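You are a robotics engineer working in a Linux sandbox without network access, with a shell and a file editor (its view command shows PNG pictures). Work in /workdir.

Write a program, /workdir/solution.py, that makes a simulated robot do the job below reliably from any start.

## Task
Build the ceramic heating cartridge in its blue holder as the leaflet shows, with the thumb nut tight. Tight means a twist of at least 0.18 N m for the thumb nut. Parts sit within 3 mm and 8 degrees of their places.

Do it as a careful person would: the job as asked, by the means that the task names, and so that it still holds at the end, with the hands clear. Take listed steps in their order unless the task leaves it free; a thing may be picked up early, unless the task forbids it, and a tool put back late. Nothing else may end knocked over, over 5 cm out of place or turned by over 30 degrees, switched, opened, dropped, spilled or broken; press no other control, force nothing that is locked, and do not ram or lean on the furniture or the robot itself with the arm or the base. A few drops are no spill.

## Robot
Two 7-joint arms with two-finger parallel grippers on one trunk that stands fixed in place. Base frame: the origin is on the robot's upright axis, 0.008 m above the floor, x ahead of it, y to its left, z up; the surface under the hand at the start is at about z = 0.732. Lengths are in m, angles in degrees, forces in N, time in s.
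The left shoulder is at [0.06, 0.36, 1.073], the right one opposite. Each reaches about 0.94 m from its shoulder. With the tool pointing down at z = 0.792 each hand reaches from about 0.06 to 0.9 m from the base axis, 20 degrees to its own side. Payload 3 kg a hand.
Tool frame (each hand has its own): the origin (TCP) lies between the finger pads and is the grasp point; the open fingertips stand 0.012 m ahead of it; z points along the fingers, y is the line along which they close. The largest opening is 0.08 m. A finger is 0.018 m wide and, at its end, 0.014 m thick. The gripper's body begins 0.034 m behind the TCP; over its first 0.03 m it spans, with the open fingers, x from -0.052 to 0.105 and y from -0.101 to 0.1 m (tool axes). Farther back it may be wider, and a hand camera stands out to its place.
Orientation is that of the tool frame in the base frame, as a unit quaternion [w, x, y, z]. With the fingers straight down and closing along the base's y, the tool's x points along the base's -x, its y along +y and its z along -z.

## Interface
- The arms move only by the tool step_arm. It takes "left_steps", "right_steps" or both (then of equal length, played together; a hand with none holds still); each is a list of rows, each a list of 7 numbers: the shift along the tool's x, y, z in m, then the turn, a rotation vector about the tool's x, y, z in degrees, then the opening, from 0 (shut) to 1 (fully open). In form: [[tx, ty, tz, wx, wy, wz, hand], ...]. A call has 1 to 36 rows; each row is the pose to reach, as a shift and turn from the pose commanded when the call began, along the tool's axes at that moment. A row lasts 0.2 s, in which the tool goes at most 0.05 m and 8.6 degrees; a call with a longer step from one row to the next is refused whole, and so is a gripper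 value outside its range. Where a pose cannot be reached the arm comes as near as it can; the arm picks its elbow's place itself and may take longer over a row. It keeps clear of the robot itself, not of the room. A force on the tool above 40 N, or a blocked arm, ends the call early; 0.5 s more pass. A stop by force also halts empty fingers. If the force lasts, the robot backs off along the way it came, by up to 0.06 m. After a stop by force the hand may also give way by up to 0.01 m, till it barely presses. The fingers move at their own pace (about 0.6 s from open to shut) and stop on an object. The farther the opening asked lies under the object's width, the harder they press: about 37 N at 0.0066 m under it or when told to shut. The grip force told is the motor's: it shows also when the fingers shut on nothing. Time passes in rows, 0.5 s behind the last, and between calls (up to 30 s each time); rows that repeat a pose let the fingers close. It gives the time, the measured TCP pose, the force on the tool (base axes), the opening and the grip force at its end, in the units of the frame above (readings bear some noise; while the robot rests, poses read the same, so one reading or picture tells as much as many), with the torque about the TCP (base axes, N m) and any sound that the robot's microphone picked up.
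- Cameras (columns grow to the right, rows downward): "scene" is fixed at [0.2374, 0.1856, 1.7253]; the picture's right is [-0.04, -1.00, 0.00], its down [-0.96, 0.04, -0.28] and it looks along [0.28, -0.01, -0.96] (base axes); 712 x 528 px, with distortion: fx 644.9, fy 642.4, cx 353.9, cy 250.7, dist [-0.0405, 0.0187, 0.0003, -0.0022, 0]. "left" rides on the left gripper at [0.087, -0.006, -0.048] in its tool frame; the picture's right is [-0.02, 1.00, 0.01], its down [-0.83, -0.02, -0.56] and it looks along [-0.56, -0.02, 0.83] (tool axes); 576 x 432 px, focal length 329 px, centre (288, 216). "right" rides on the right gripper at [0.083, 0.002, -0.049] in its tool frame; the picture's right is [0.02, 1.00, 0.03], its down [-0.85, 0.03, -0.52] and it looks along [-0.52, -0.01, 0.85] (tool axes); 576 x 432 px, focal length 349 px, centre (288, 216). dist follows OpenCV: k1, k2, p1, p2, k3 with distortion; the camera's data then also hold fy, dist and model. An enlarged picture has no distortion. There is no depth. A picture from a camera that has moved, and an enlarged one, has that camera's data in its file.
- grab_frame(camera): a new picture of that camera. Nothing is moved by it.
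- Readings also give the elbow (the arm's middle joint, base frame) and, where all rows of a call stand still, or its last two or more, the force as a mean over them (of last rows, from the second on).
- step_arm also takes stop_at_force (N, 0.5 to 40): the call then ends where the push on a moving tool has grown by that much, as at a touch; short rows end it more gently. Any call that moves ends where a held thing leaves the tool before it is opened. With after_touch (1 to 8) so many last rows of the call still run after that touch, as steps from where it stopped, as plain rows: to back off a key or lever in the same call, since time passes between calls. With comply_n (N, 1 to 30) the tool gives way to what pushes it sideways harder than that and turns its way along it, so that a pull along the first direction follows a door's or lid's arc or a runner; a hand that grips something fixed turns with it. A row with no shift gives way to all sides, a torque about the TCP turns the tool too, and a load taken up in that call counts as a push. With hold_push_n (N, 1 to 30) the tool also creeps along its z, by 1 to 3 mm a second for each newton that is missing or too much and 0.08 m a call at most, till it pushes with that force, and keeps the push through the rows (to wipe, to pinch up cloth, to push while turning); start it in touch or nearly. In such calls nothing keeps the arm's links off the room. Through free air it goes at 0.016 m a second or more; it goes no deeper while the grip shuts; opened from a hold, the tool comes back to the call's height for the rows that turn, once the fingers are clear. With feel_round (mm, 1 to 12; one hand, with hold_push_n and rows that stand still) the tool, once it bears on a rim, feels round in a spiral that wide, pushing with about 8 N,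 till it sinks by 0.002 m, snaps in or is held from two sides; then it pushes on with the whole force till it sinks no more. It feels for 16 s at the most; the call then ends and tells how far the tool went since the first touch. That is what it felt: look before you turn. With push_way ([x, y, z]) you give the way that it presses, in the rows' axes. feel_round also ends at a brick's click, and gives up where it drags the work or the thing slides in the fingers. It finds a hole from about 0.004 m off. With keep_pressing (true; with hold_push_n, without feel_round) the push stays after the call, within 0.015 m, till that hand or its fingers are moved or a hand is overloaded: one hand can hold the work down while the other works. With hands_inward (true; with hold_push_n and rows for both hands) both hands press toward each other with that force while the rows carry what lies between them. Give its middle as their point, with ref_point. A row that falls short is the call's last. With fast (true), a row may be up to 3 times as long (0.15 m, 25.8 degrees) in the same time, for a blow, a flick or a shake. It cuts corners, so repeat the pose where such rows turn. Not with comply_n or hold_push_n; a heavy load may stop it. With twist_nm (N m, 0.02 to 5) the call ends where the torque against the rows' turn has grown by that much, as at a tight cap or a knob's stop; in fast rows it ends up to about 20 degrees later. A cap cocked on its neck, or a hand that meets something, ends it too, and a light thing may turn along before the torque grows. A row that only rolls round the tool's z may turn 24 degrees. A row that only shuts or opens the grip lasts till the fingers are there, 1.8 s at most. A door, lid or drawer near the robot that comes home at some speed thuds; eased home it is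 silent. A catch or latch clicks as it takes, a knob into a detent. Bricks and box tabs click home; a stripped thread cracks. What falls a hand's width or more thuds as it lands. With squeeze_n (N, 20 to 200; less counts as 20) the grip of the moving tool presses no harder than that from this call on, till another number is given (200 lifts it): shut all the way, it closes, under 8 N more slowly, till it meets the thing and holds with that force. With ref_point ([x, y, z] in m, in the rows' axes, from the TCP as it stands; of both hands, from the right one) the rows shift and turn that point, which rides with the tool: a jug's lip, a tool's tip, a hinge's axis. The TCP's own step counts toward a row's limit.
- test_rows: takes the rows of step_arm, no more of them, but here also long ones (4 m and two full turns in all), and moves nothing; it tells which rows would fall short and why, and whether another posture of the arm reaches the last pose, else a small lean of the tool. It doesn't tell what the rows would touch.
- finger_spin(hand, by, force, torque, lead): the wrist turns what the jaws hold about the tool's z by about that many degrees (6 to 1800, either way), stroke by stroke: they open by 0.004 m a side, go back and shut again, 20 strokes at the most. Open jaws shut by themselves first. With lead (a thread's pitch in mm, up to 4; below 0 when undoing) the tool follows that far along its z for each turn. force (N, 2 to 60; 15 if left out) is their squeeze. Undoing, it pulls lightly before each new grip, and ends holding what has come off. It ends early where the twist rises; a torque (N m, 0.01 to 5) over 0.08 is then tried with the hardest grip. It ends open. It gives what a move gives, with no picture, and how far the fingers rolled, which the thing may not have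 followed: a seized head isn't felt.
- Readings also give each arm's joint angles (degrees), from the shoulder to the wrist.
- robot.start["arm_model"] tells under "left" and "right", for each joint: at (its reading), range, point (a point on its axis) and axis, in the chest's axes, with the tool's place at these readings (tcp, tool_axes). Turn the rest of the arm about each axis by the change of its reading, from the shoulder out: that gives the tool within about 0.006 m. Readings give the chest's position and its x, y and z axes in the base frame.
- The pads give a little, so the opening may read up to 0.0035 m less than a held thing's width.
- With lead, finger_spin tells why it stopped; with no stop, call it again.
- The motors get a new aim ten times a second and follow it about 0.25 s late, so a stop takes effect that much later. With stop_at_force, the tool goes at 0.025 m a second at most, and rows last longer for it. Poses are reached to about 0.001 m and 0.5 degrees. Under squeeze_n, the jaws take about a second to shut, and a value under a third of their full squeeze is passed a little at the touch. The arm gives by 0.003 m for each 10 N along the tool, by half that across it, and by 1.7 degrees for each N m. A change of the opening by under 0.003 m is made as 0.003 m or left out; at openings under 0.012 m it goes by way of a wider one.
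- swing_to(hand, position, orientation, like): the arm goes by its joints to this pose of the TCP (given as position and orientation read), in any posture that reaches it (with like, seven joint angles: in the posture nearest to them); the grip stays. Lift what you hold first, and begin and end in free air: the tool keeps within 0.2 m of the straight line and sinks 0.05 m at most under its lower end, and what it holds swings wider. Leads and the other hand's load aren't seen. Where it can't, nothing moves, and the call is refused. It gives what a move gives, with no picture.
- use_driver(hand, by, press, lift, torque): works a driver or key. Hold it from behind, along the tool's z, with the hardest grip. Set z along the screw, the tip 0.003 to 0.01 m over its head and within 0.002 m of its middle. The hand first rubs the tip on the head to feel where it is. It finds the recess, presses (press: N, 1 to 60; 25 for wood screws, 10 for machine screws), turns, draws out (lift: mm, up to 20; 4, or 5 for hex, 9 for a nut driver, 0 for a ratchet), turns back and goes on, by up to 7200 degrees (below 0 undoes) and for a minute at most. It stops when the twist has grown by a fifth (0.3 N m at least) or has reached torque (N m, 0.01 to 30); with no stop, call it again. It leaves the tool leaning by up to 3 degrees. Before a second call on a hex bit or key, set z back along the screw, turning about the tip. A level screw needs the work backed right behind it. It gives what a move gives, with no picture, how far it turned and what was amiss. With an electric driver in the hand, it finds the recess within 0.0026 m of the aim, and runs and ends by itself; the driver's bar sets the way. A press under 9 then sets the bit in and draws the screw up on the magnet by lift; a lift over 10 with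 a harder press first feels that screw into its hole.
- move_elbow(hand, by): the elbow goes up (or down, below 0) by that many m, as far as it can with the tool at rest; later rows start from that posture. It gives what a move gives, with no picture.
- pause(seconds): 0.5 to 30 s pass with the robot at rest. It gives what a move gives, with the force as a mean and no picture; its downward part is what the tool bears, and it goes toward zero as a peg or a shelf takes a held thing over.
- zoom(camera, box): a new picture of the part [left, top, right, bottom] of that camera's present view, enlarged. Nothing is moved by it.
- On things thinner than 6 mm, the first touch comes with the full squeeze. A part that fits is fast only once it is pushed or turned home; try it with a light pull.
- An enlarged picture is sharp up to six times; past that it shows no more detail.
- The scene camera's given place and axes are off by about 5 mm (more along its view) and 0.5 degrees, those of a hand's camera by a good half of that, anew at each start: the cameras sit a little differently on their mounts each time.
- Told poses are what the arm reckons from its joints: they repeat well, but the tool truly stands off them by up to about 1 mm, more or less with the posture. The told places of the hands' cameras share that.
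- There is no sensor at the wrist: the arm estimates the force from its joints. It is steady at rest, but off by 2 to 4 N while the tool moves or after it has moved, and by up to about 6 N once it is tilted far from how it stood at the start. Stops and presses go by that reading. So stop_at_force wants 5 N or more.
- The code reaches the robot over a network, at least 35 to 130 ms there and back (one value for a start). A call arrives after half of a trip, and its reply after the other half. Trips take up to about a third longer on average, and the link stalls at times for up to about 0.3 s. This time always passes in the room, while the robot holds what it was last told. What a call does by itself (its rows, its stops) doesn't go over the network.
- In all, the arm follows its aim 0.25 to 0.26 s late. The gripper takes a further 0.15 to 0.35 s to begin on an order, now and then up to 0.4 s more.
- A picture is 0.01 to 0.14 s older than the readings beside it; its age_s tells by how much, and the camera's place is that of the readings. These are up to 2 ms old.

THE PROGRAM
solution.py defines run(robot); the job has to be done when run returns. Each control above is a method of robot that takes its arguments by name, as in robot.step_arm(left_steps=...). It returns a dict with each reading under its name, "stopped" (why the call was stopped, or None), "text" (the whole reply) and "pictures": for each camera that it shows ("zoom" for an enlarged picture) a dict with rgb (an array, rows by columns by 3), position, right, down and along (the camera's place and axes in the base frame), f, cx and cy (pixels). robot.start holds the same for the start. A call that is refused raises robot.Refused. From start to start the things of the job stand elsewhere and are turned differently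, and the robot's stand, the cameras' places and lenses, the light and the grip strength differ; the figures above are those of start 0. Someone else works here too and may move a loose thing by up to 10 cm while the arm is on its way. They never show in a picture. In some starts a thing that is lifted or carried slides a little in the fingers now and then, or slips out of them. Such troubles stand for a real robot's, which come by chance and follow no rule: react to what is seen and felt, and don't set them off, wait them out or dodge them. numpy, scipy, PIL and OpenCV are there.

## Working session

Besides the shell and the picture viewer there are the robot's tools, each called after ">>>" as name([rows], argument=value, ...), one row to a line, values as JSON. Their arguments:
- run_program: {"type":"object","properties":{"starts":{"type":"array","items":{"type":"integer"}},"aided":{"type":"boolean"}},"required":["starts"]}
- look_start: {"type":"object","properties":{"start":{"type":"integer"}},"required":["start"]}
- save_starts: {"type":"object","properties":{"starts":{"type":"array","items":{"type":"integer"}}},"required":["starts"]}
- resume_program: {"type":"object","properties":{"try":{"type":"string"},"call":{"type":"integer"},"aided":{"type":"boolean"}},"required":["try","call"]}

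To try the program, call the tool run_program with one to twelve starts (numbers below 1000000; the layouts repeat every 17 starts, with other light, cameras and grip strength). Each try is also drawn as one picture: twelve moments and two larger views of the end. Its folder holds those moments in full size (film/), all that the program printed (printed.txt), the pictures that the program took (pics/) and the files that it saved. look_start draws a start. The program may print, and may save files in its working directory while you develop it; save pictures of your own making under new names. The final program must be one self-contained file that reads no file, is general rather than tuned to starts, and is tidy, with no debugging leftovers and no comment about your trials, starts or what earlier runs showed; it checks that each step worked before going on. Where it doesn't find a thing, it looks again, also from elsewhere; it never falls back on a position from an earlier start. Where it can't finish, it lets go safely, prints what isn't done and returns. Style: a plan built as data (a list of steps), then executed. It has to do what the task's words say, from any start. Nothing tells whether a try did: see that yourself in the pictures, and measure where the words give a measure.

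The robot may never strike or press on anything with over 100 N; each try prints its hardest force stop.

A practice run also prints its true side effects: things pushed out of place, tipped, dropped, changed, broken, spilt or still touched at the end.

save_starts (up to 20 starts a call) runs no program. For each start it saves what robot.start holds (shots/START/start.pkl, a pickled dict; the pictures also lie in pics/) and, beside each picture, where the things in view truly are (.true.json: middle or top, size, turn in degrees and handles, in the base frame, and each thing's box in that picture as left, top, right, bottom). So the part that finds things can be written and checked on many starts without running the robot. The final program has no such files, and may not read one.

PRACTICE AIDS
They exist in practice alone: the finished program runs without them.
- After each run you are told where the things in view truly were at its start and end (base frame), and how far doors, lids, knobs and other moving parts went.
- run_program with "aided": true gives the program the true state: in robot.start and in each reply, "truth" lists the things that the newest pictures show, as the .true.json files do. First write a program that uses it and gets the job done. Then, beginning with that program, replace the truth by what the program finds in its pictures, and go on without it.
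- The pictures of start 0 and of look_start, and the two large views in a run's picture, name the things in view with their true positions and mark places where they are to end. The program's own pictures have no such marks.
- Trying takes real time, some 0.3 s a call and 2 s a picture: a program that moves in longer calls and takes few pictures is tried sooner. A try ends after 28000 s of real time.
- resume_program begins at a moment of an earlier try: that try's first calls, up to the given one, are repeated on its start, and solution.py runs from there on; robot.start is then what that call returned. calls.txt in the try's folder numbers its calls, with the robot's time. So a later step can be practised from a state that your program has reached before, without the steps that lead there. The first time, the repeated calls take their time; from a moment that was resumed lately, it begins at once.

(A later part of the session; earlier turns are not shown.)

>>> run_program(starts=[10], aided=true)

```text
start 10: the program ran to its end; ended at 2 s after 8 calls; force stops 0; side effects: none; picture: runs/002_start10/film.png
truly, at the start (base frame, m): terminal head middle [0.327, 0.345, 0.857], turned 43.0 degrees; white spacer middle [0.34, 0.171, 0.761], turned -93.0 degrees; white spacer middle [0.595, 0.025, 0.761], turned -44.0 degrees; wound segment middle [0.452, 0.422, 0.761], turned -14.0 degrees; wound segment middle [0.542, 0.399, 0.761], turned 109.0 degrees; wound segment middle [0.667, 0.505, 0.761], turned -81.0 degrees; wound segment middle [0.594, 0.339, 0.761], turned -16.0 degrees; brown end piece middle [0.483, -0.058, 0.759], turned -3.0 degrees; thick washer middle [0.625, 0.298, 0.753], turned 131.0 degrees; thumb nut middle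 [0.561, -0.058, 0.759], turned -102.0 degrees; cartridge leaflet middle [0.813, 0.123, 0.879], turned -92.0 degrees; copper short element middle [0.769, -0.18, 0.815], turned -85.0 degrees
truly, at the end (base frame, m): terminal head middle [0.327, 0.345, 0.857], turned 43.0 degrees; white spacer middle [0.34, 0.171, 0.761], turned -93.0 degrees; white spacer middle [0.595, 0.025, 0.761], turned -44.0 degrees; wound segment middle [0.452, 0.422, 0.761], turned -14.0 degrees; wound segment middle [0.542, 0.399, 0.761], turned 109.0 degrees; wound segment middle [0.667, 0.505, 0.761], turned -81.0 degrees; wound segment middle [0.594, 0.339, 0.761], turned -16.0 degrees; brown end piece middle [0.483, -0.058, 0.759], turned -3.0 degrees; thick washer middle [0.625, 0.298, 0.753], turned 131.0 degrees; thumb nut middle [0.561, -0.058, 0.759], turned -102.0 degrees; cartridge leaflet middle [0.813, 0.123, 0.879], turned -92.0 degrees; copper short element middle [0.769, -0.18, 0.815], turned -85.0 degrees
, '3.08 times; it has an f, cx and cy of its own', 'truth', 'pictures']
headtop {'position': array([ 0.191 , -0.5947,  1.2066]), 'right': array([ 0.9212, -0.3891,  0.    ]), 'down': array([-0.1501, -0.3554, -0.9226]), 'along': array([ 0.3589,  0.8499, -0.3858]), 'f': 7437.0, 'cx': 2219.0, 'cy': 1066.6, 'age_s': 0.051, 'rgb': (526, 712, 3)} 10.47 times; it has an f, cx and cy of its own ['stopped', 'text', '10.47 times; it has an f, cx and cy of its own', 'truth', 'pictures']
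headbase {'position': array([ 0.191 , -0.5947,  1.2066]), 'right': array([ 0.9212, -0.3891,  0.    ]), 'down': array([-0.1501, -0.3554, -0.9226]), 'along': array([ 0.3589,  0.8499, -0.3858]), 'f': 6747.8, 'cx': 1951.2, 'cy': -128.2, 'age_s': 0.047, 'rgb': (526, 712, 3)} 9.50 times; it has an f, cx and cy of its own ['stopped', 'text', '9.50 times; it has an f, cx and cy of its own', 'truth', 'pictures']
holder {'position': array([ 0.191 , -0.5947,  1.2066]), 'right': array([ 0.9212, -0.3891,  0.    ]), 'down': array([-0.1501, -0.3554, -0.9226]), 'along': array([ 0.3589,  0.8499, -0.3858]), 'f': 4591.1, 'cx': 469.0, 'cy': -148.2, 'age_s': 0.033, 'rgb': (526, 712, 3)} 6.47 times; it has an f, cx and cy of its own ['stopped', 'text', '6.47 times; it has an f, cx and cy of its own', 'truth', 'pictures']
segs {'position': array([ 0.191 , -0.5947,  1.2066]), 'right': array([ 0.9212, -0.3891,  0.    ]), 'down': array([-0.1501, -0.3554, -0.9226]), 'along': array([ 0.3589,  0.8499, -0.3858]), 'f': 4208.6, 'cx': 370.6, 'cy': 183.2, 'age_s': 0.053, 'rgb': (526, 712, 3)} 5.93 times; it has an f, cx and cy of its own ['stopped', 'text', '5.93 times; it has an f, cx and cy of its own', 'truth', 'pictures']
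nut {'position': array([ 0.191 , -0.5947,  1.2066]), 'right': array([ 0.9212, -0.3891,  0.    ]), 'down': array([-0.1501, -0.3554, -0.9226]), 'along': array([ 0.3589,  0.8499, -0.3858]), 'f': 3077.2, 'cx': -47.2, 'cy': -384.1, 'age_s': 0.029, 'rgb': (526, 712, 3)} 4.33 times; it has an f, cx and cy of its own ['stopped', 'text', '4.33 times; it has an f, cx and cy of its own', 'truth', 'pictures']
nut2 {'position': array([ 0.191 , -0.5947,  1.2066]), 'right': array([ 0.9212, -0.3891,  0.    ]), 'down': array([-0.1501, -0.3554, -0.9226]), 'along': array([ 0.3589,  0.8499, -0.3858]), 'f': 8178.1, 'cx': -1090.1, 'cy': -1600.9, 'age_s': 0.048, 'rgb': (526, 712, 3)} 11.52 times; it has an f, cx and cy of its own ['stopped', 'text', '11.52 times; it has an f, cx and cy of its own', 'truth', 'pictures']
```

```bash
cd /workdir/runs/002_start10 && ls -R . && head -c 5000 printed.txt; cat calls.txt; python3 -c "
from PIL import Image
W=Image.new('RGB',(712*2,528*2))
for i,n in enumerate(['leaf','head','headtop','headbase']):
    W.paste(Image.open(n+'.png'),(712*(i%2),528*(i//2)))
W.save('/tmp/a.png')
W=Image.new('RGB',(712*2,528*2))
for i,n in enumerate(['holder','segs','nut','nut2']):
    W.paste(Image.open(n+'.png'),(712*(i%2),528*(i//2)))
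W.save('/tmp/b.png')
"
```

```text
.:
calls.txt
film
film.png
head.png
headbase.png
headtop.png
holder.png
leaf.png
nut.png
nut2.png
pics
printed.txt
segs.png
solution.py

./film:
00_0s.png
01_0s.png
02_0s.png
03_0s.png
04_0s.png
05_0s.png
06_2s.png
07_2s.png
08_2s.png
09_2s.png
10_2s.png
11_2s.png

./pics:
000_left.json
000_left.png
000_right.json
000_right.png
000_scene.json
000_scene.png
001_zoom.json
001_zoom.png
002_zoom.json
002_zoom.png
003_zoom.json
003_zoom.png
004_zoom.json
004_zoom.png
005_zoom.json
005_zoom.png
006_zoom.json
006_zoom.png
007_zoom.json
007_zoom.png
008_zoom.json
008_zoom.png
['Refused', '__class__', '__copy__', '__deepcopy__', '__delattr__', '__dict__', '__dir__', '__doc__', '__eq__', '__firstlineno__', '__format__', '__ge__', '__getattr__', '__getattribute__', '__getstate__', '__gt__', '__hash__', '__init__', '__init_subclass__', '__le__', '__lt__', '__module__', '__ne__', '__new__', '__reduce__', '__reduce_ex__', '__repr__', '__setattr__', '__sizeof__', '__static_attributes__', '__str__', '__subclasshook__', '__weakref__', '_answer', '_n', 'start']
{'stopped': None, 'time_s': 0.0, 'left_position': [0.3556, 0.4676, 1.0393], 'left_orientation': [-0.001, -0.003, 1.0, -0.003], 'left_force': [0.0, 0.0, 0.0], 'left_moment': [0.0, 0.0, 0.0], 'left_width': 0.0801, 'left_finger_force': 0.1, 'left_joint angles': [-19.7, -41.5, -0.4, 161.1, 0.0, 60.5, -19.7], 'left_elbow': [-0.079, 0.3111, 1.3641], 'right_position': [0.4783, 0.0814, 1.055], 'right_orientation': [0.0, -0.001, 1.0, 0.0], 'right_force': [0.0, 0.0, 0.0], 'right_moment': [0.0, 0.0, 0.0], 'right_width': 0.0801, 'right_finger_force': 0.1, 'right_joint angles': [41.4, 11.1, 5.5, 106.6, -1.2, 62.3, 47.3], 'right_elbow': [0.1608, -0.2601, 1.3669], 'chest position': [0.0, 0.0, 1.073], 'chest axes':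 [[1.0, 0.0004, 0.0], [-0.0004, 1.0, 0.0], [0.0, 0.0, 1.0]], 'truth': [{'name': 'terminal head', 'centre': [0.327, 0.345, 0.857], 'size': [0.048, 0.048, 0.216], 'yaw': 43.0, 'tilt': 0, 'foot_top_z': [0.749, 0.965]}, {'name': 'white spacer', 'centre': [0.34, 0.171, 0.761], 'size': [0.04, 0.04, 0.024], 'yaw': -93.0, 'tilt': 0, 'foot_top_z': [0.749, 0.773]}, {'name': 'white spacer', 'centre': [0.595, 0.025, 0.761], 'size': [0.04, 0.04, 0.024], 'yaw': -44.0, 'tilt': 0, 'foot_top_z': [0.749, 0.773]}, {'name': 'wound segment', 'centre': [0.452, 0.422, 0.761], 'size': [0.04, 0.04, 0.024], 'yaw': -14.0, 'tilt': 0, 'foot_top_z': [0.749, 0.773]}, {'name': 'wound segment', 'centre': [0.542, 0.399, 0.761], 'size': [0.04, 0.04, 0.024], 'yaw': 109.0, 'tilt': 0, 'foot_top_z': [0.749, 0.773]}, {'name': 'wound segment', 'centre': [0.667, 0.505, 0.761], 'size': [0.04, 0.04, 0.024], 'yaw': -81.0, 'tilt': 0, 'foot_top_z': [0.749, 0.773]}, {'name': 'wound segment', 'centre': [0.594, 0.339, 0.761], 'size': [0.04, 0.04, 0.024], 'yaw': -16.0, 'tilt': 0, 'foot_top_z': [0.749, 0.773]}, {'name': 'brown end piece', 'centre': [0.483, -0.058, 0.759], 'size': [0.04, 0.04, 0.019], 'yaw': -3.0, 'tilt': 0, 'foot_top_z': [0.749, 0.768]}, {'name': 'thick washer', 'centre': [0.625, 0.298, 0.753], 'size': [0.03, 0.029, 0.009], 'yaw': 131.0, 'tilt': 0, 'foot_top_z': [0.749, 0.758]}, {'name': 'thumb nut', 'centre': [0.561, -0.058, 0.759], 'size': [0.028, 0.027, 0.019], 'yaw': -102.0, 'tilt': 0, 'foot_top_z': [0.749, 0.768]}, {'name': 'cartridge leaflet', 'centre': [0.813, 0.123, 0.879], 'size': [0.411, 0.189, 0.26], 'yaw': -92.0, 'tilt': 0, 'foot_top_z': [0.749, 1.009]}, {'name': 'copper short element', 'centre': [0.769, -0.18, 0.815], 'size': [0.068, 0.068, 0.118], 'yaw': -85.0, 'tilt': 0, 'foot_top_z': [0.756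, 0.874]}], 'arm_model': {'left': {'at': [-19.71, -41.47, -0.37, 161.06, -0.02, 60.55, -19.68], 'range': [[-164.0, 164.0], [-99.0, 99.0], [-164.0, 164.0], [6.0, 174.0], [-164.0, 164.0], [-33.0, 179.0], [-209.0, 119.0]], 'point': [[0.06, 0.36, 0.0], [0.06, 0.36, 0.0], [-0.137, 0.2894, 0.2368], [-0.079, 0.3108, 0.2914], [0.2733, 0.4384, 0.1735], [0.2733, 0.4384, 0.1735], [0.3559, 0.468, 0.0663]], 'axis': [[0.0, 0.0, -1.0], [-0.3373, 0.9414, 0.0], [0.6234, 0.2233, -0.7494], [-0.3419, 0.9397, -0.0043], [-0.8179, -0.2953, 0.4938], [-0.3418, 0.9398, -0.0041], [0.0009, 0.0047, 1.0]], 'slides': [False, False, False, False, False, False, False], 'tcp': [0.3558, 0.4675, -0.0337], 'tool_axes': [[-1.0, -0.0053, 0.0009], [-0.0053, 1.0, -0.0047], [-0.0009, -0.0047, -1.0]]}, 'right': {'at': [41.39, 11.12, 5.49, 106.6, -1.17, 62.33, 47.29], 'range': [[-164.0, 164.0], [-99.0, 99.0], [-164.0, 164.0], [6.0, 174.0], [-164.0, 164.0], [-33.0, 179.0], [-209.0, 119.0]], 'point': [[0.06, -0.36, 0.0], [0.06, -0.36, 0.0], [0.1057, -0.3197, 0.3101], [0.1609, -0.2605, 0.2942], [0.4187, 0.0166, 0.189], [0.4187, 0.0166, 0.189], [0.4783, 0.0813, 0.082]], 'axis': [[0.0, 0.0, 1.0], [-0.6611, 0.7503, 0.0], [0.1446, 0.1275, 0.9812], [-0.7286, 0.6847, 0.0185], [0.6003, 0.6513, -0.4642], [-0.7352, 0.6779, 0.0003], [-0.0001, 0.0003, -1.0]], 'slides': [False, False, False, False, False, False, False], 'tcp': [0.4783, 0.0813, -0.018], 'tool_axes': [[-1.0, -0.0006, 0.0001], [-0.0006, 1.0, 0.0004], [-0.0001, 0.0003, -1.0]]}}}
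leaf {'position': array([ 0.191 , -0.5947,  1.2066]), 'right': array([ 0.9212, -0.3891,  0.    ]), 'down': array([-0.1501, -0.3554, -0.9226]), 'along': array([ 0.3589,  0.8499, -0.3858]), 'f': 1191.4, 'cx': 95.6, 'cy': 273.4, 'age_s': 0.029, 'rgb': (526, 712, 3)} 1.68 times; it has an f, cx and cy of its own ['stopped', 'text', '1.68 times; it has an f, cx and cy of its own', 'truth', 'pictures']
head {'position': array([ 0.191 , -0.5947,  1.2066]), 'right': array([ 0.9212, -0.3891,  0.    ]1 0.1 s zoom
2 0.3 s zoom
3 0.7 s zoom
4 1.0 s zoom
5 1.3 s zoom
6 1.6 s zoom
7 1.9 s zoom
8 2.3 s zoom
```

View /tmp/a.png

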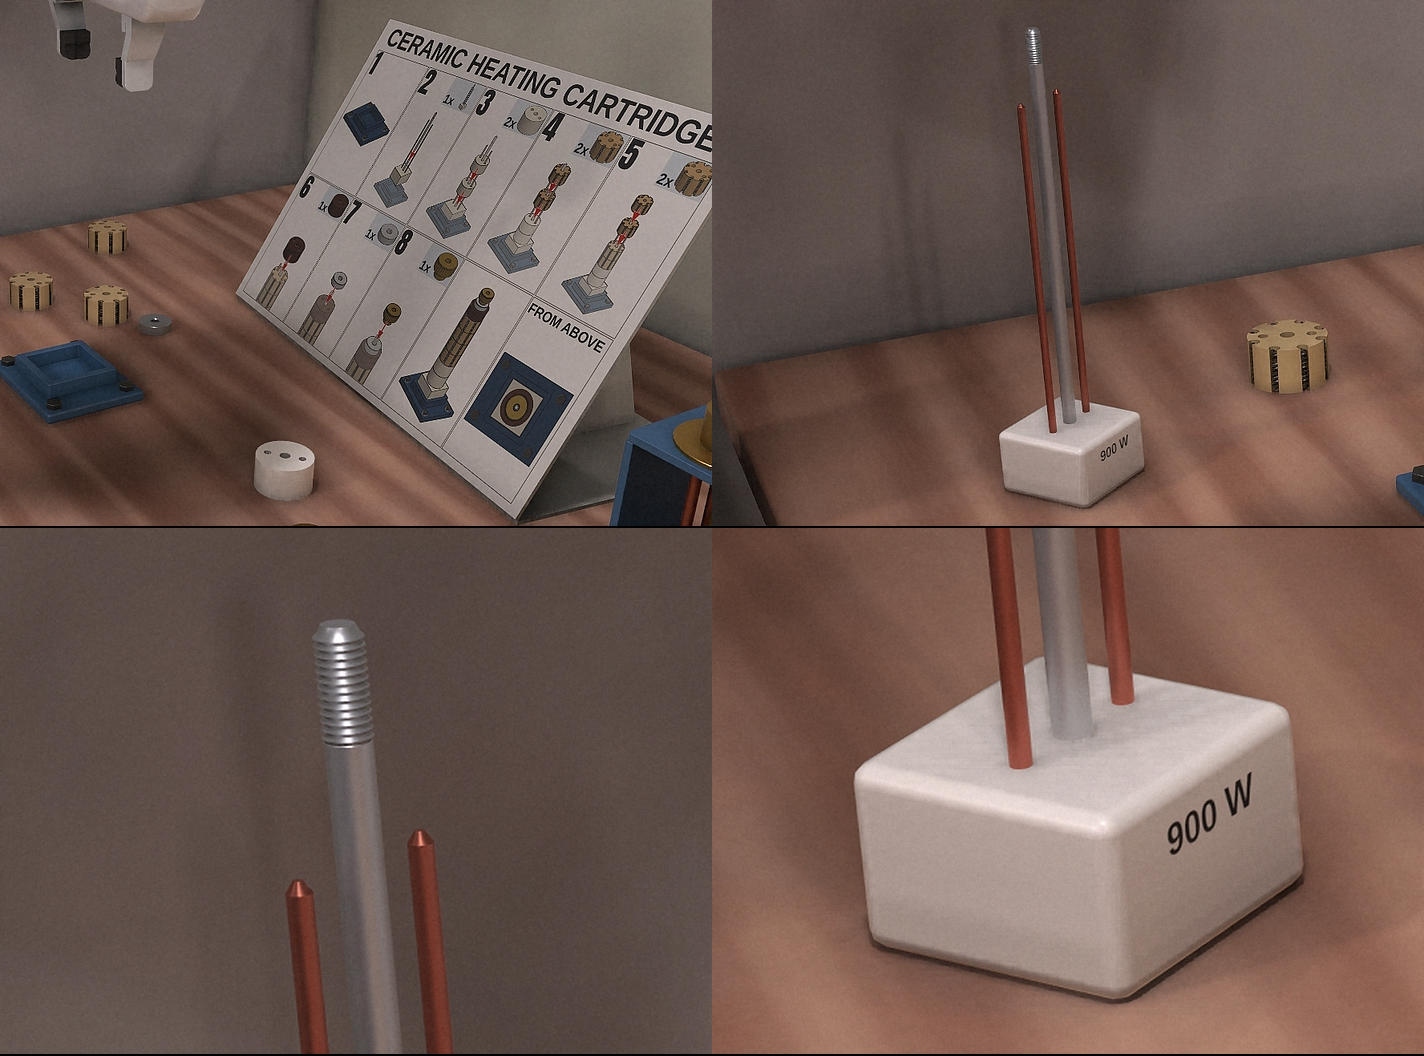

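View /tmp/b.png

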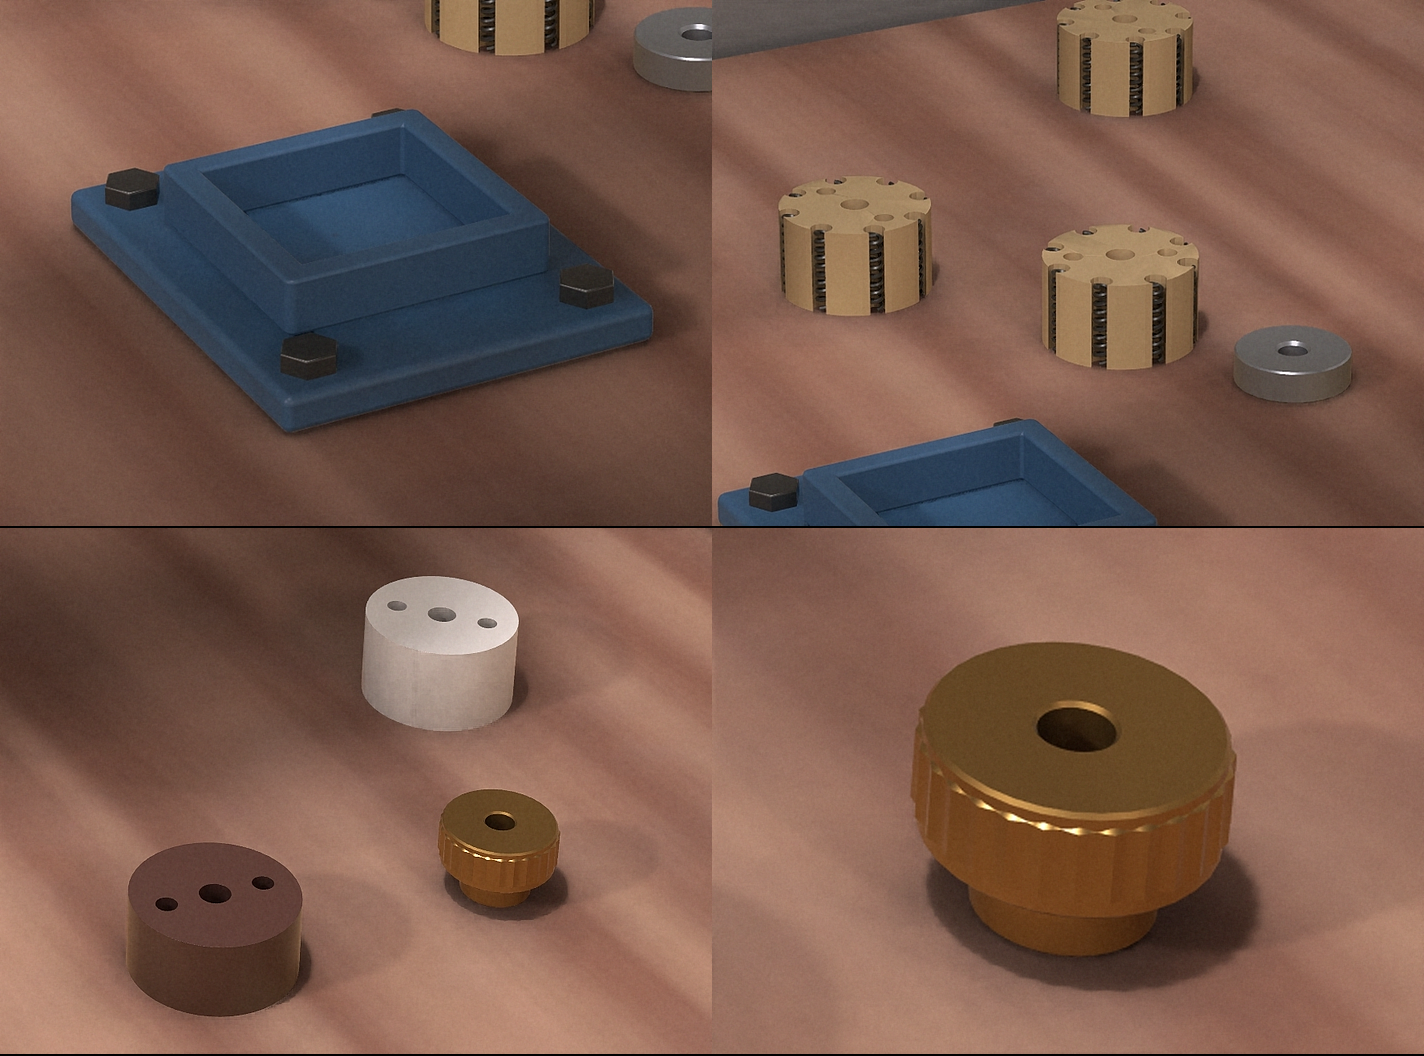

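```bash
cd /workdir && cat > solution.py <<'EOF'
import numpy as np, pickle, time
from PIL import Image
from scipy.spatial.transform import Rotation as Rot
def run(robot):
    S=dict(robot.start)
    def pose(h):
        q=S[h+'_orientation']; return np.array(S[h+'_position']),Rot.from_quat([q[1],q[2],q[3],q[0]]).as_matrix()
    def move(h,p,R,o=1.0):
        p0,R0=pose(h)
        d=R0.T@(np.array(p)-p0); w=Rot.from_matrix(R0.T@R).as_rotvec(degrees=True)
        n=int(max(np.linalg.norm(d)/0.04,np.linalg.norm(w)/8))+1
        rows=[[*(d*k/n),*(w*k/n),o] for k in range(1,n+1)]
        t=time.time()
        r=robot.step_arm(**{h+'_steps':[[float(x) for x in a] for a in rows]})
        print('move',h,p,time.time()-t,list(r['pictures'].keys())); print(r['text']); print([k for k in r])
        S.update(r)
    def z(name,cam,box):
        t=time.time()
        r=robot.zoom(camera=cam,box=box)
        p=r['pictures']['zoom']
        print(name,time.time()-t,{k:(v if k!='rgb' else v.shape) for k,v in p.items()})
        Image.fromarray(p['rgb']).save(name+'.png')
    def g(name,cam):
        t=time.time()
        r=robot.grab_frame(camera=cam)
        p=r['pictures'][cam]
        print(name,time.time()-t,{k:(v if k!='rgb' else v.shape) for k,v in p.items()},r['text'])
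        Image.fromarray(p['rgb']).save(name+'.png')
    D=np.diag([-1.,1,-1])
    def ori(yaw,tilt): return Rot.from_euler('z',yaw,degrees=True).as_matrix()@Rot.from_euler('y',-tilt,degrees=True).as_matrix()@D
    move('right',[0.45,-0.2,1.1],ori(-25,0))
    g('h0','scene')
    move('right',[0.37,-0.17,1.0],ori(-23,0))
    g('h1','scene')
    move('right',[0.37,-0.17,1.0],ori(-113,0))
    g('h2','scene')
    move('right',[0.37,-0.17,1.0],ori(-23,0))
    move('right',[0.37,-0.17,1.0],ori(67,0))
    g('h3','scene')
    move('left',[0.6,0.13,1.05],ori(0,35))
    g('l0','left')
    z('l1','left',[100,80,300,230])
    z('l2','left',[280,80,480,230])
    z('l3','left',[100,210,300,360])
    z('l4','left',[280,210,480,360])
    print(robot.test_rows(left_steps=[[-0.5,0,0,0,0,0,1]]))
    print(robot.test_rows(left_steps=[[-0.01,0,0,0,0,0,1]]))
    print(robot.pause(seconds=0.5)['text'])
EOF
```

```text
(no output)
```

>>> run_program(starts=[10])

```text
start 10: the program ran to its end; ended at 19 s after 18 calls; force stops 0; side effects: none; picture: runs/003_start10/film.png
truly, at the start (base frame, m): terminal head middle [0.327, 0.345, 0.857], turned 43.0 degrees; white spacer middle [0.34, 0.171, 0.761], turned -93.0 degrees; white spacer middle [0.595, 0.025, 0.761], turned -44.0 degrees; wound segment middle [0.452, 0.422, 0.761], turned -14.0 degrees; wound segment middle [0.542, 0.399, 0.761], turned 109.0 degrees; wound segment middle [0.667, 0.505, 0.761], turned -81.0 degrees; wound segment middle [0.594, 0.339, 0.761], turned -16.0 degrees; brown end piece middle [0.483, -0.058, 0.759], turned -3.0 degrees; thick washer middle [0.625, 0.298, 0.753], turned 131.0 degrees; thumb nut middle [0.561, -0.058, 0.759], turned -102.0 degrees; cartridge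 leaflet middle [0.813, 0.123, 0.879], turned -92.0 degrees; copper short element middle [0.769, -0.18, 0.815], turned -85.0 degrees
truly, at the end (base frame, m): terminal head middle [0.327, 0.345, 0.857], turned 43.0 degrees; white spacer middle [0.34, 0.171, 0.761], turned -93.0 degrees; white spacer middle [0.595, 0.025, 0.761], turned -44.0 degrees; wound segment middle [0.452, 0.422, 0.761], turned -14.0 degrees; wound segment middle [0.542, 0.399, 0.761], turned 109.0 degrees; wound segment middle [0.594, 0.339, 0.761], turned -16.0 degrees; brown end piece middle [0.483, -0.058, 0.759], turned -3.0 degrees; thick washer middle [0.625, 0.298, 0.753], turned 131.0 degrees; thumb nut middle [0.561, -0.058, 0.759], turned -102.0 degrees; cartridge leaflet middle [0.813, 0.123, 0.879], turned -92.0 degrees; copper short element middle [0.769, -0.18, 0.815], turned -85.0 degrees
'down': array([ 0.3606, -0.0206,  0.9325]), 'along': array([ 0.9313,  0.0626, -0.3588]), 'f': 330.9, 'cx': 288.0, 'cy': 216.0, 'age_s': 0.032, 'rgb': (432, 576, 3)} taken
l1 0.294330358505249 {'position': array([0.501 , 0.1314, 1.0448]), 'right': array([-0.0505,  0.9978,  0.0414]), 'down': array([ 0.3605, -0.0204,  0.9325]), 'along': array([ 0.9314,  0.062 , -0.3587]), 'f': 952.9, 'cx': 541.4, 'cy': 391.7, 'age_s': 0.032, 'rgb': (432, 576, 3)}
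l2 0.28269410133361816 {'position': array([0.501 , 0.1315, 1.0448]), 'right': array([-0.0505,  0.9978,  0.0413]), 'down': array([ 0.3604, -0.0203,  0.9326]), 'along': array([ 0.9314,  0.062 , -0.3586]), 'f': 952.9, 'cx': 23.0, 'cy': 391.7, 'age_s': 0.041, 'rgb': (432, 576, 3)}
l3 0.2789905071258545 {'position': array([0.501 , 0.1316, 1.0448]), 'right': array([-0.0505,  0.9978,  0.0413]), 'down': array([ 0.3604, -0.0203,  0.9326]), 'along': array([ 0.9314,  0.062 , -0.3586]), 'f': 952.9, 'cx': 541.4, 'cy': 17.3, 'age_s': 0.018, 'rgb': (432, 576, 3)}
l4 0.3113267421722412 {'position': array([0.501 , 0.1316, 1.0448]), 'right': array([-0.0505,  0.9978,  0.0414]), 'down': array([ 0.3604, -0.0203,  0.9325]), 'along': array([ 0.9314,  0.0621, -0.3586]), 'f': 952.9, 'cx': 23.0, 'cy': 17.3, 'age_s': 0.027, 'rgb': (432, 576, 3)}
{'stopped': None, 'text': 'left hand would fall short: row 1 (row 1: the arm is stretched; short by 0.167 m and 0.0 degrees; no clear posture reaches the last pose from here)', 'left hand would fall short': 'row 1 (row 1: the arm is stretched; short by 0.167 m and 0.0 degrees; no clear posture reaches the last pose from here)', 'pictures': {}}
{'stopped': None, 'text': 'every row is in reach', 'every row is in reach': '', 'pictures': {}}
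time_s: 18.8
left_position: [0.5996, 0.1301, 1.05]
left_orientation: [0.3, 0.001, 0.954, 0.003]
left_force: [-0.5, 1.6, 0.0]
left_mean force: [-0.45, 1.58, -0.03]
left_moment: [0.2, -0.15, -0.22]
left_width: 0.0801
left_finger_force: 0.0
left_joint angles: [-33.7, -2.9, 55.7, 134.4, -36.4, 17.9, 54.5]
left_elbow: [0.1229, 0.32, 1.3912]
right_position: [0.3694, -0.1698, 1.0001]
right_orientation: [0.001, -0.551, 0.834, -0.001]
right_force: [-0.4, 0.3, -1.0]
right_mean force: [-0.52, 0.46, -1.01]
right_moment: [-0.03, 0.03, 0.1]
right_width: 0.0801
right_finger_force: 0.1
right_joint angles: [15.9, -28.3, 16.2, 157.3, 9.9, 50.4, -43.0]
right_elbow: [-0.023, -0.3602, 1.3889]
chest position: [0.0, 0.0, 1.073]
chest axes: [[1.0, 0.0, 0.0], [0.0, 1.0, 0.0], [0.0, 0.0, 1.0]]
```

>>> save_starts(starts=[17,18,19,20,21,22,23,24,25,26,27,28,29,30,31,32,33,34,5100,170000])

```text
shots/17: start.pkl, pics/000_scene.true.json, pics/000_right.true.json, pics/000_left.true.json
shots/18: start.pkl, pics/000_scene.true.json, pics/000_right.true.json, pics/000_left.true.json
shots/19: start.pkl, pics/000_scene.true.json, pics/000_right.true.json, pics/000_left.true.json
shots/20: start.pkl, pics/000_scene.true.json, pics/000_right.true.json, pics/000_left.true.json
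shots/21: start.pkl, pics/000_scene.true.json, pics/000_right.true.json, pics/000_left.true.json
shots/22: start.pkl, pics/000_scene.true.json, pics/000_right.true.json, pics/000_left.true.json
shots/23: start.pkl, pics/000_scene.true.json, pics/000_right.true.json, pics/000_left.true.json
shots/24: start.pkl, pics/000_scene.true.json, pics/000_right.true.json, pics/000_left.true.json
shots/25: start.pkl, pics/000_scene.true.json, pics/000_right.true.json, pics/000_left.true.json
shots/26: start.pkl, pics/000_scene.true.json, pics/000_right.true.json, pics/000_left.true.json
shots/27: start.pkl, pics/000_scene.true.json, pics/000_right.true.json, pics/000_left.true.json
shots/28: start.pkl, pics/000_scene.true.json, pics/000_right.true.json, pics/000_left.true.json
shots/29: start.pkl, pics/000_scene.true.json, pics/000_right.true.json, pics/000_left.true.json
shots/30: start.pkl, pics/000_scene.true.json, pics/000_right.true.json, pics/000_left.true.json
shots/31: start.pkl, pics/000_scene.true.json, pics/000_right.true.json, pics/000_left.true.json
shots/32: start.pkl, pics/000_scene.true.json, pics/000_right.true.json, pics/000_left.true.json
shots/33: start.pkl, pics/000_scene.true.json, pics/000_right.true.json, pics/000_left.true.json
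shots/34: start.pkl, pics/000_scene.true.json, pics/000_right.true.json, pics/000_left.true.json
shots/5100: start.pkl, pics/000_scene.true.json, pics/000_right.true.json, pics/000_left.true.json
shots/170000: start.pkl, pics/000_scene.true.json, pics/000_right.true.json, pics/000_left.true.json
```

```bash
mkdir -p /workdir/dev && cd /workdir && cat > dev/mont.py <<'EOF'
#!/usr/bin/env python3
import sys
from PIL import Image, ImageDraw
def mont(files,out,cols=2,w=None,label=True):
    ims=[Image.open(f).convert('RGB') if isinstance(f,str) else f for f in files]
    if w: ims=[i.resize((w,int(i.height*w/i.width)),Image.LANCZOS) for i in ims]
    W=max(i.width for i in ims);H=max(i.height for i in ims)
    M=Image.new('RGB',(W*cols,H*((len(ims)+cols-1)//cols)))
    for k,i in enumerate(ims):
        if label and isinstance(files[k],str): ImageDraw.Draw(i).text((3,3),files[k][-34:],fill=(255,255,0))
        M.paste(i,(W*(k%cols),H*(k//cols)))
    M.save(out)
if __name__=='__main__':
    mont(sys.argv[4:],sys.argv[1],int(sys.argv[2]),int(sys.argv[3]) or None)
EOF
chmod +x dev/mont.py; cd runs/003_start10; head -c 2500 printed.txt; cat calls.txt; ../../dev/mont.py /tmp/a.png 2 0 h0.png h1.png h2.png h3.png;  ../../dev/mont.py /tmp/b.png 2 0 l1.png l2.png l3.png l4.png
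cd /workdir; python3 - <<'EOF'
import json,pickle,numpy as np
for i in [0,17,34,5100,170000,1,18]:
    T={}
    for c in ('scene','left','right'):
        for t in json.load(open(f'/workdir/shots/{i}/pics/000_{c}.true.json'))['things']:
            T[(t['name'],tuple(t['centre']))]=t
    d=pickle.load(open(f'/workdir/shots/{i}/start.pkl','rb'))
    print('==',i,d['left_position'],d['right_position'],[ (c,p['f']) for c,p in d['pictures'].items()], d['pictures']['scene']['position'])
    print('; '.join(f"{t['name'][:5]} {t['centre']} {t['size'][2]} {t['yaw']} {t['tilt']}" for t in list(T.values())[:4]))
import glob
print(set((t['name'],t['tilt']) for f in glob.glob('shots/*/pics/*.true.json') for t in json.load(open(f))['things']))
EOF
```

```text
move right [0.45, -0.2, 1.1] 0.8611171245574951 []
time_s: 2.2
left_position: [0.3558, 0.4677, 1.039]
left_orientation: [-0.001, -0.003, 1.0, -0.003]
left_force: [-0.3, 0.6, -0.3]
left_moment: [0.02, -0.03, -0.07]
left_width: 0.0801
left_finger_force: 0.0
left_joint angles: [-19.7, -41.5, -0.4, 161.1, 0.0, 60.6, -19.7]
left_elbow: [-0.079, 0.3111, 1.3641]
right_position: [0.4495, -0.2003, 1.0996]
right_orientation: [0.0, 0.216, 0.976, 0.003]
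right_force: [-0.3, -0.6, 0.1]
right_moment: [0.17, -0.02, 0.05]
right_width: 0.0801
right_finger_force: 0.0
right_joint angles: [27.4, -23.6, -4.8, 138.8, -1.7, 64.6, 48.7]
right_elbow: [0.018, -0.3899, 1.3949]
right joints allow a turn about the tool's z of: [80.0, -310.0]
chest position: [0.0002, 0.0003, 1.073]
chest axes: [[1.0, -0.0001, -0.0002], [0.0001, 1.0, -0.0003], [0.0002, 0.0003, 1.0]]
['stopped', 'text', 'time_s', 'left_position', 'left_orientation', 'left_force', 'left_moment', 'left_width', 'left_finger_force', 'left_joint angles', 'left_elbow', 'right_position', 'right_orientation', 'right_force', 'right_moment', 'right_width', 'right_finger_force', 'right_joint angles', 'right_elbow', "right joints allow a turn about the tool's z of", 'chest position', 'chest axes', 'pictures']
h0 0.584979772567749 {'position': array([ 0.191 , -0.5947,  1.2066]), 'right': array([ 0.9212, -0.3891,  0.    ]), 'down': array([-0.1501, -0.3554, -0.9226]), 'along': array([ 0.3589,  0.8499, -0.3858]), 'f': 710.1, 'cx': 357.5, 'cy': 261.6, 'fy': 709.3, 'dist': array([-0.0357,  0.0159, -0.0016, -0.0006,  0.    ]), 'model': 'radial', 'age_s': 0.052, 'rgb': (528, 712, 3)} taken
move right [0.37, -0.17, 1.0] 0.5915095806121826 []
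time_s: 3.8
left_position: [0.3556, 0.4675, 1.0392]
left_orientation: [-0.001, -0.003, 1.0, -0.003]
left_force: [-0.3, 0.6, 0.2]
left_moment: [-0.16, -0.15, -0.12]
left_width: 0.0801
left_finger_force: 0.1
left_joint angles: [-19.7, -41.5, -0.4, 161.1, 0.0, 60.6, -19.7]
left_elbow: [-0.079, 0.3111, 1.3641]
right_position: [0.3697, -0.1704, 0.9997]
right_orientation: [0.0, 0.201, 0.98, -0.004]
right_force: [0.2, -0.4, -1.2]
right_moment: [0.13, -0.04, 0.1]
right_width: 0.0801
right_finger_force: 0.1
right_joint angles: [32.1, -27.1, -0.5, 157.3, -0.7, 50.1, 55.3]
right_elbow: [0.0012, -0.3981, 1.3919]
right joints allow a turn about the tool's z of: [110.0, -310.0]
chest position: [0.0, 0.0001, 1.073]
chest axes: [[1.0, 0.0, 0.0], [0.0, 1.0, -0.0001], [0.0, 0.0001, 1.0]]
['stopped', 'text', 'time_s', 'left1 2.2 s step_arm
2 2.2 s grab_frame
3 3.8 s step_arm
4 3.9 s grab_frame
5 7.0 s step_arm
6 7.2 s grab_frame
7 10.4 s step_arm
8 13.4 s step_arm
9 13.5 s grab_frame
10 16.6 s step_arm
11 16.7 s grab_frame
12 16.9 s zoom
13 17.1 s zoom
14 17.3 s zoom
15 17.5 s zoom
16 17.7 s test_rows
17 17.8 s test_rows
18 18.8 s pause
== 0 [0.4893, 0.4185, 1.0709] [0.4071, -0.0508, 1.0746] [('scene', 644.9), ('right', 348.8), ('left', 329.4)] [0.2374 0.1856 1.7253]
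termi [0.581, 0.374, 0.832] 0.201 145.0 0; white [0.455, 0.036, 0.743] 0.022 -6.0 0; white [0.549, -0.019, 0.743] 0.022 -20.0 0; wound [0.642, 0.276, 0.743] 0.022 -119.0 0
== 17 [0.4948, 0.3131, 1.032] [0.4808, -0.0637, 1.0431] [('scene', 576.5), ('right', 334.0), ('left', 362.4)] [ 0.2405 -0.0274  1.6942]
termi [0.581, 0.374, 0.832] 0.201 145.0 0; white [0.455, 0.036, 0.743] 0.022 -6.0 0; white [0.549, -0.019, 0.743] 0.022 -20.0 0; wound [0.642, 0.276, 0.743] 0.022 -119.0 0
== 34 [0.5221, 0.4311, 0.9879] [0.5966, -0.1256, 1.0012] [('scene', 624.5), ('right', 356.0), ('left', 339.0)] [0.3703 0.1763 1.7476]
termi [0.581, 0.374, 0.832] 0.201 145.0 0; white [0.455, 0.036, 0.743] 0.022 -6.0 0; white [0.549, -0.019, 0.743] 0.022 -20.0 0; wound [0.642, 0.276, 0.743] 0.022 -119.0 0
== 5100 [0.4997, 0.3918, 1.0067] [0.4078, -0.0507, 1.0626] [('scene', 593.6), ('right', 376.8), ('left', 388.0)] [0.3443 0.1306 1.7495]
termi [0.581, 0.374, 0.832] 0.201 145.0 0; white [0.455, 0.035, 0.743] 0.022 -6.0 0; white [0.549, -0.019, 0.743] 0.022 -20.0 0; wound [0.642, 0.276, 0.743] 0.022 -119.0 0
== 170000 [0.563, 0.4144, 1.0166] [0.4824, -0.0528, 1.0303] [('scene', 638.9), ('right', 326.8), ('left', 339.2)] [0.2666 0.1055 1.7284]
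termi [0.581, 0.374, 0.832] 0.201 145.0 0; white [0.455, 0.035, 0.743] 0.022 -6.0 0; white [0.549, -0.019, 0.743] 0.022 -20.0 0; wound [0.642, 0.276, 0.743] 0.022 -119.0 0
== 1 [0.4147, 0.4328, 1.0131] [0.4832, -0.0458, 1.0118] [('scene', 602.8), ('right', 319.0), ('left', 372.6)] [0.3108 0.0161 1.6969]
termi [0.487, 0.299, 0.844] 0.213 32.0 0; white [0.526, 0.437, 0.749] 0.023 0.0 0; white [0.652, 0.352, 0.749] 0.023 -136.0 0; wound [0.445, 0.01, 0.749] 0.023 -142.0 0
== 18 [0.4364, 0.3313, 1.0082] [0.531, -0.0002, 1.0696] [('scene', 703.1), ('right', 315.2), ('left', 383.0)] [ 0.4025 -0.5046  1.2296]
termi [0.487, 0.299, 0.844] 0.213 32.0 0; white [0.526, 0.437, 0.749] 0.023 0.0 0; white [0.652, 0.352, 0.749] 0.023 -136.0 0; wound [0.445, 0.01, 0.749] 0.023 -142.0 0
{('copper short element', 0), ('round cover', 0), ('wound segment', 0), ('terminal head', 0), ('thick washer', 0), ('small boiler', 0), ('white spacer', 0), ('brown end piece', 0), ('cartridge leaflet', 0), ('thumb nut', 0)}
```

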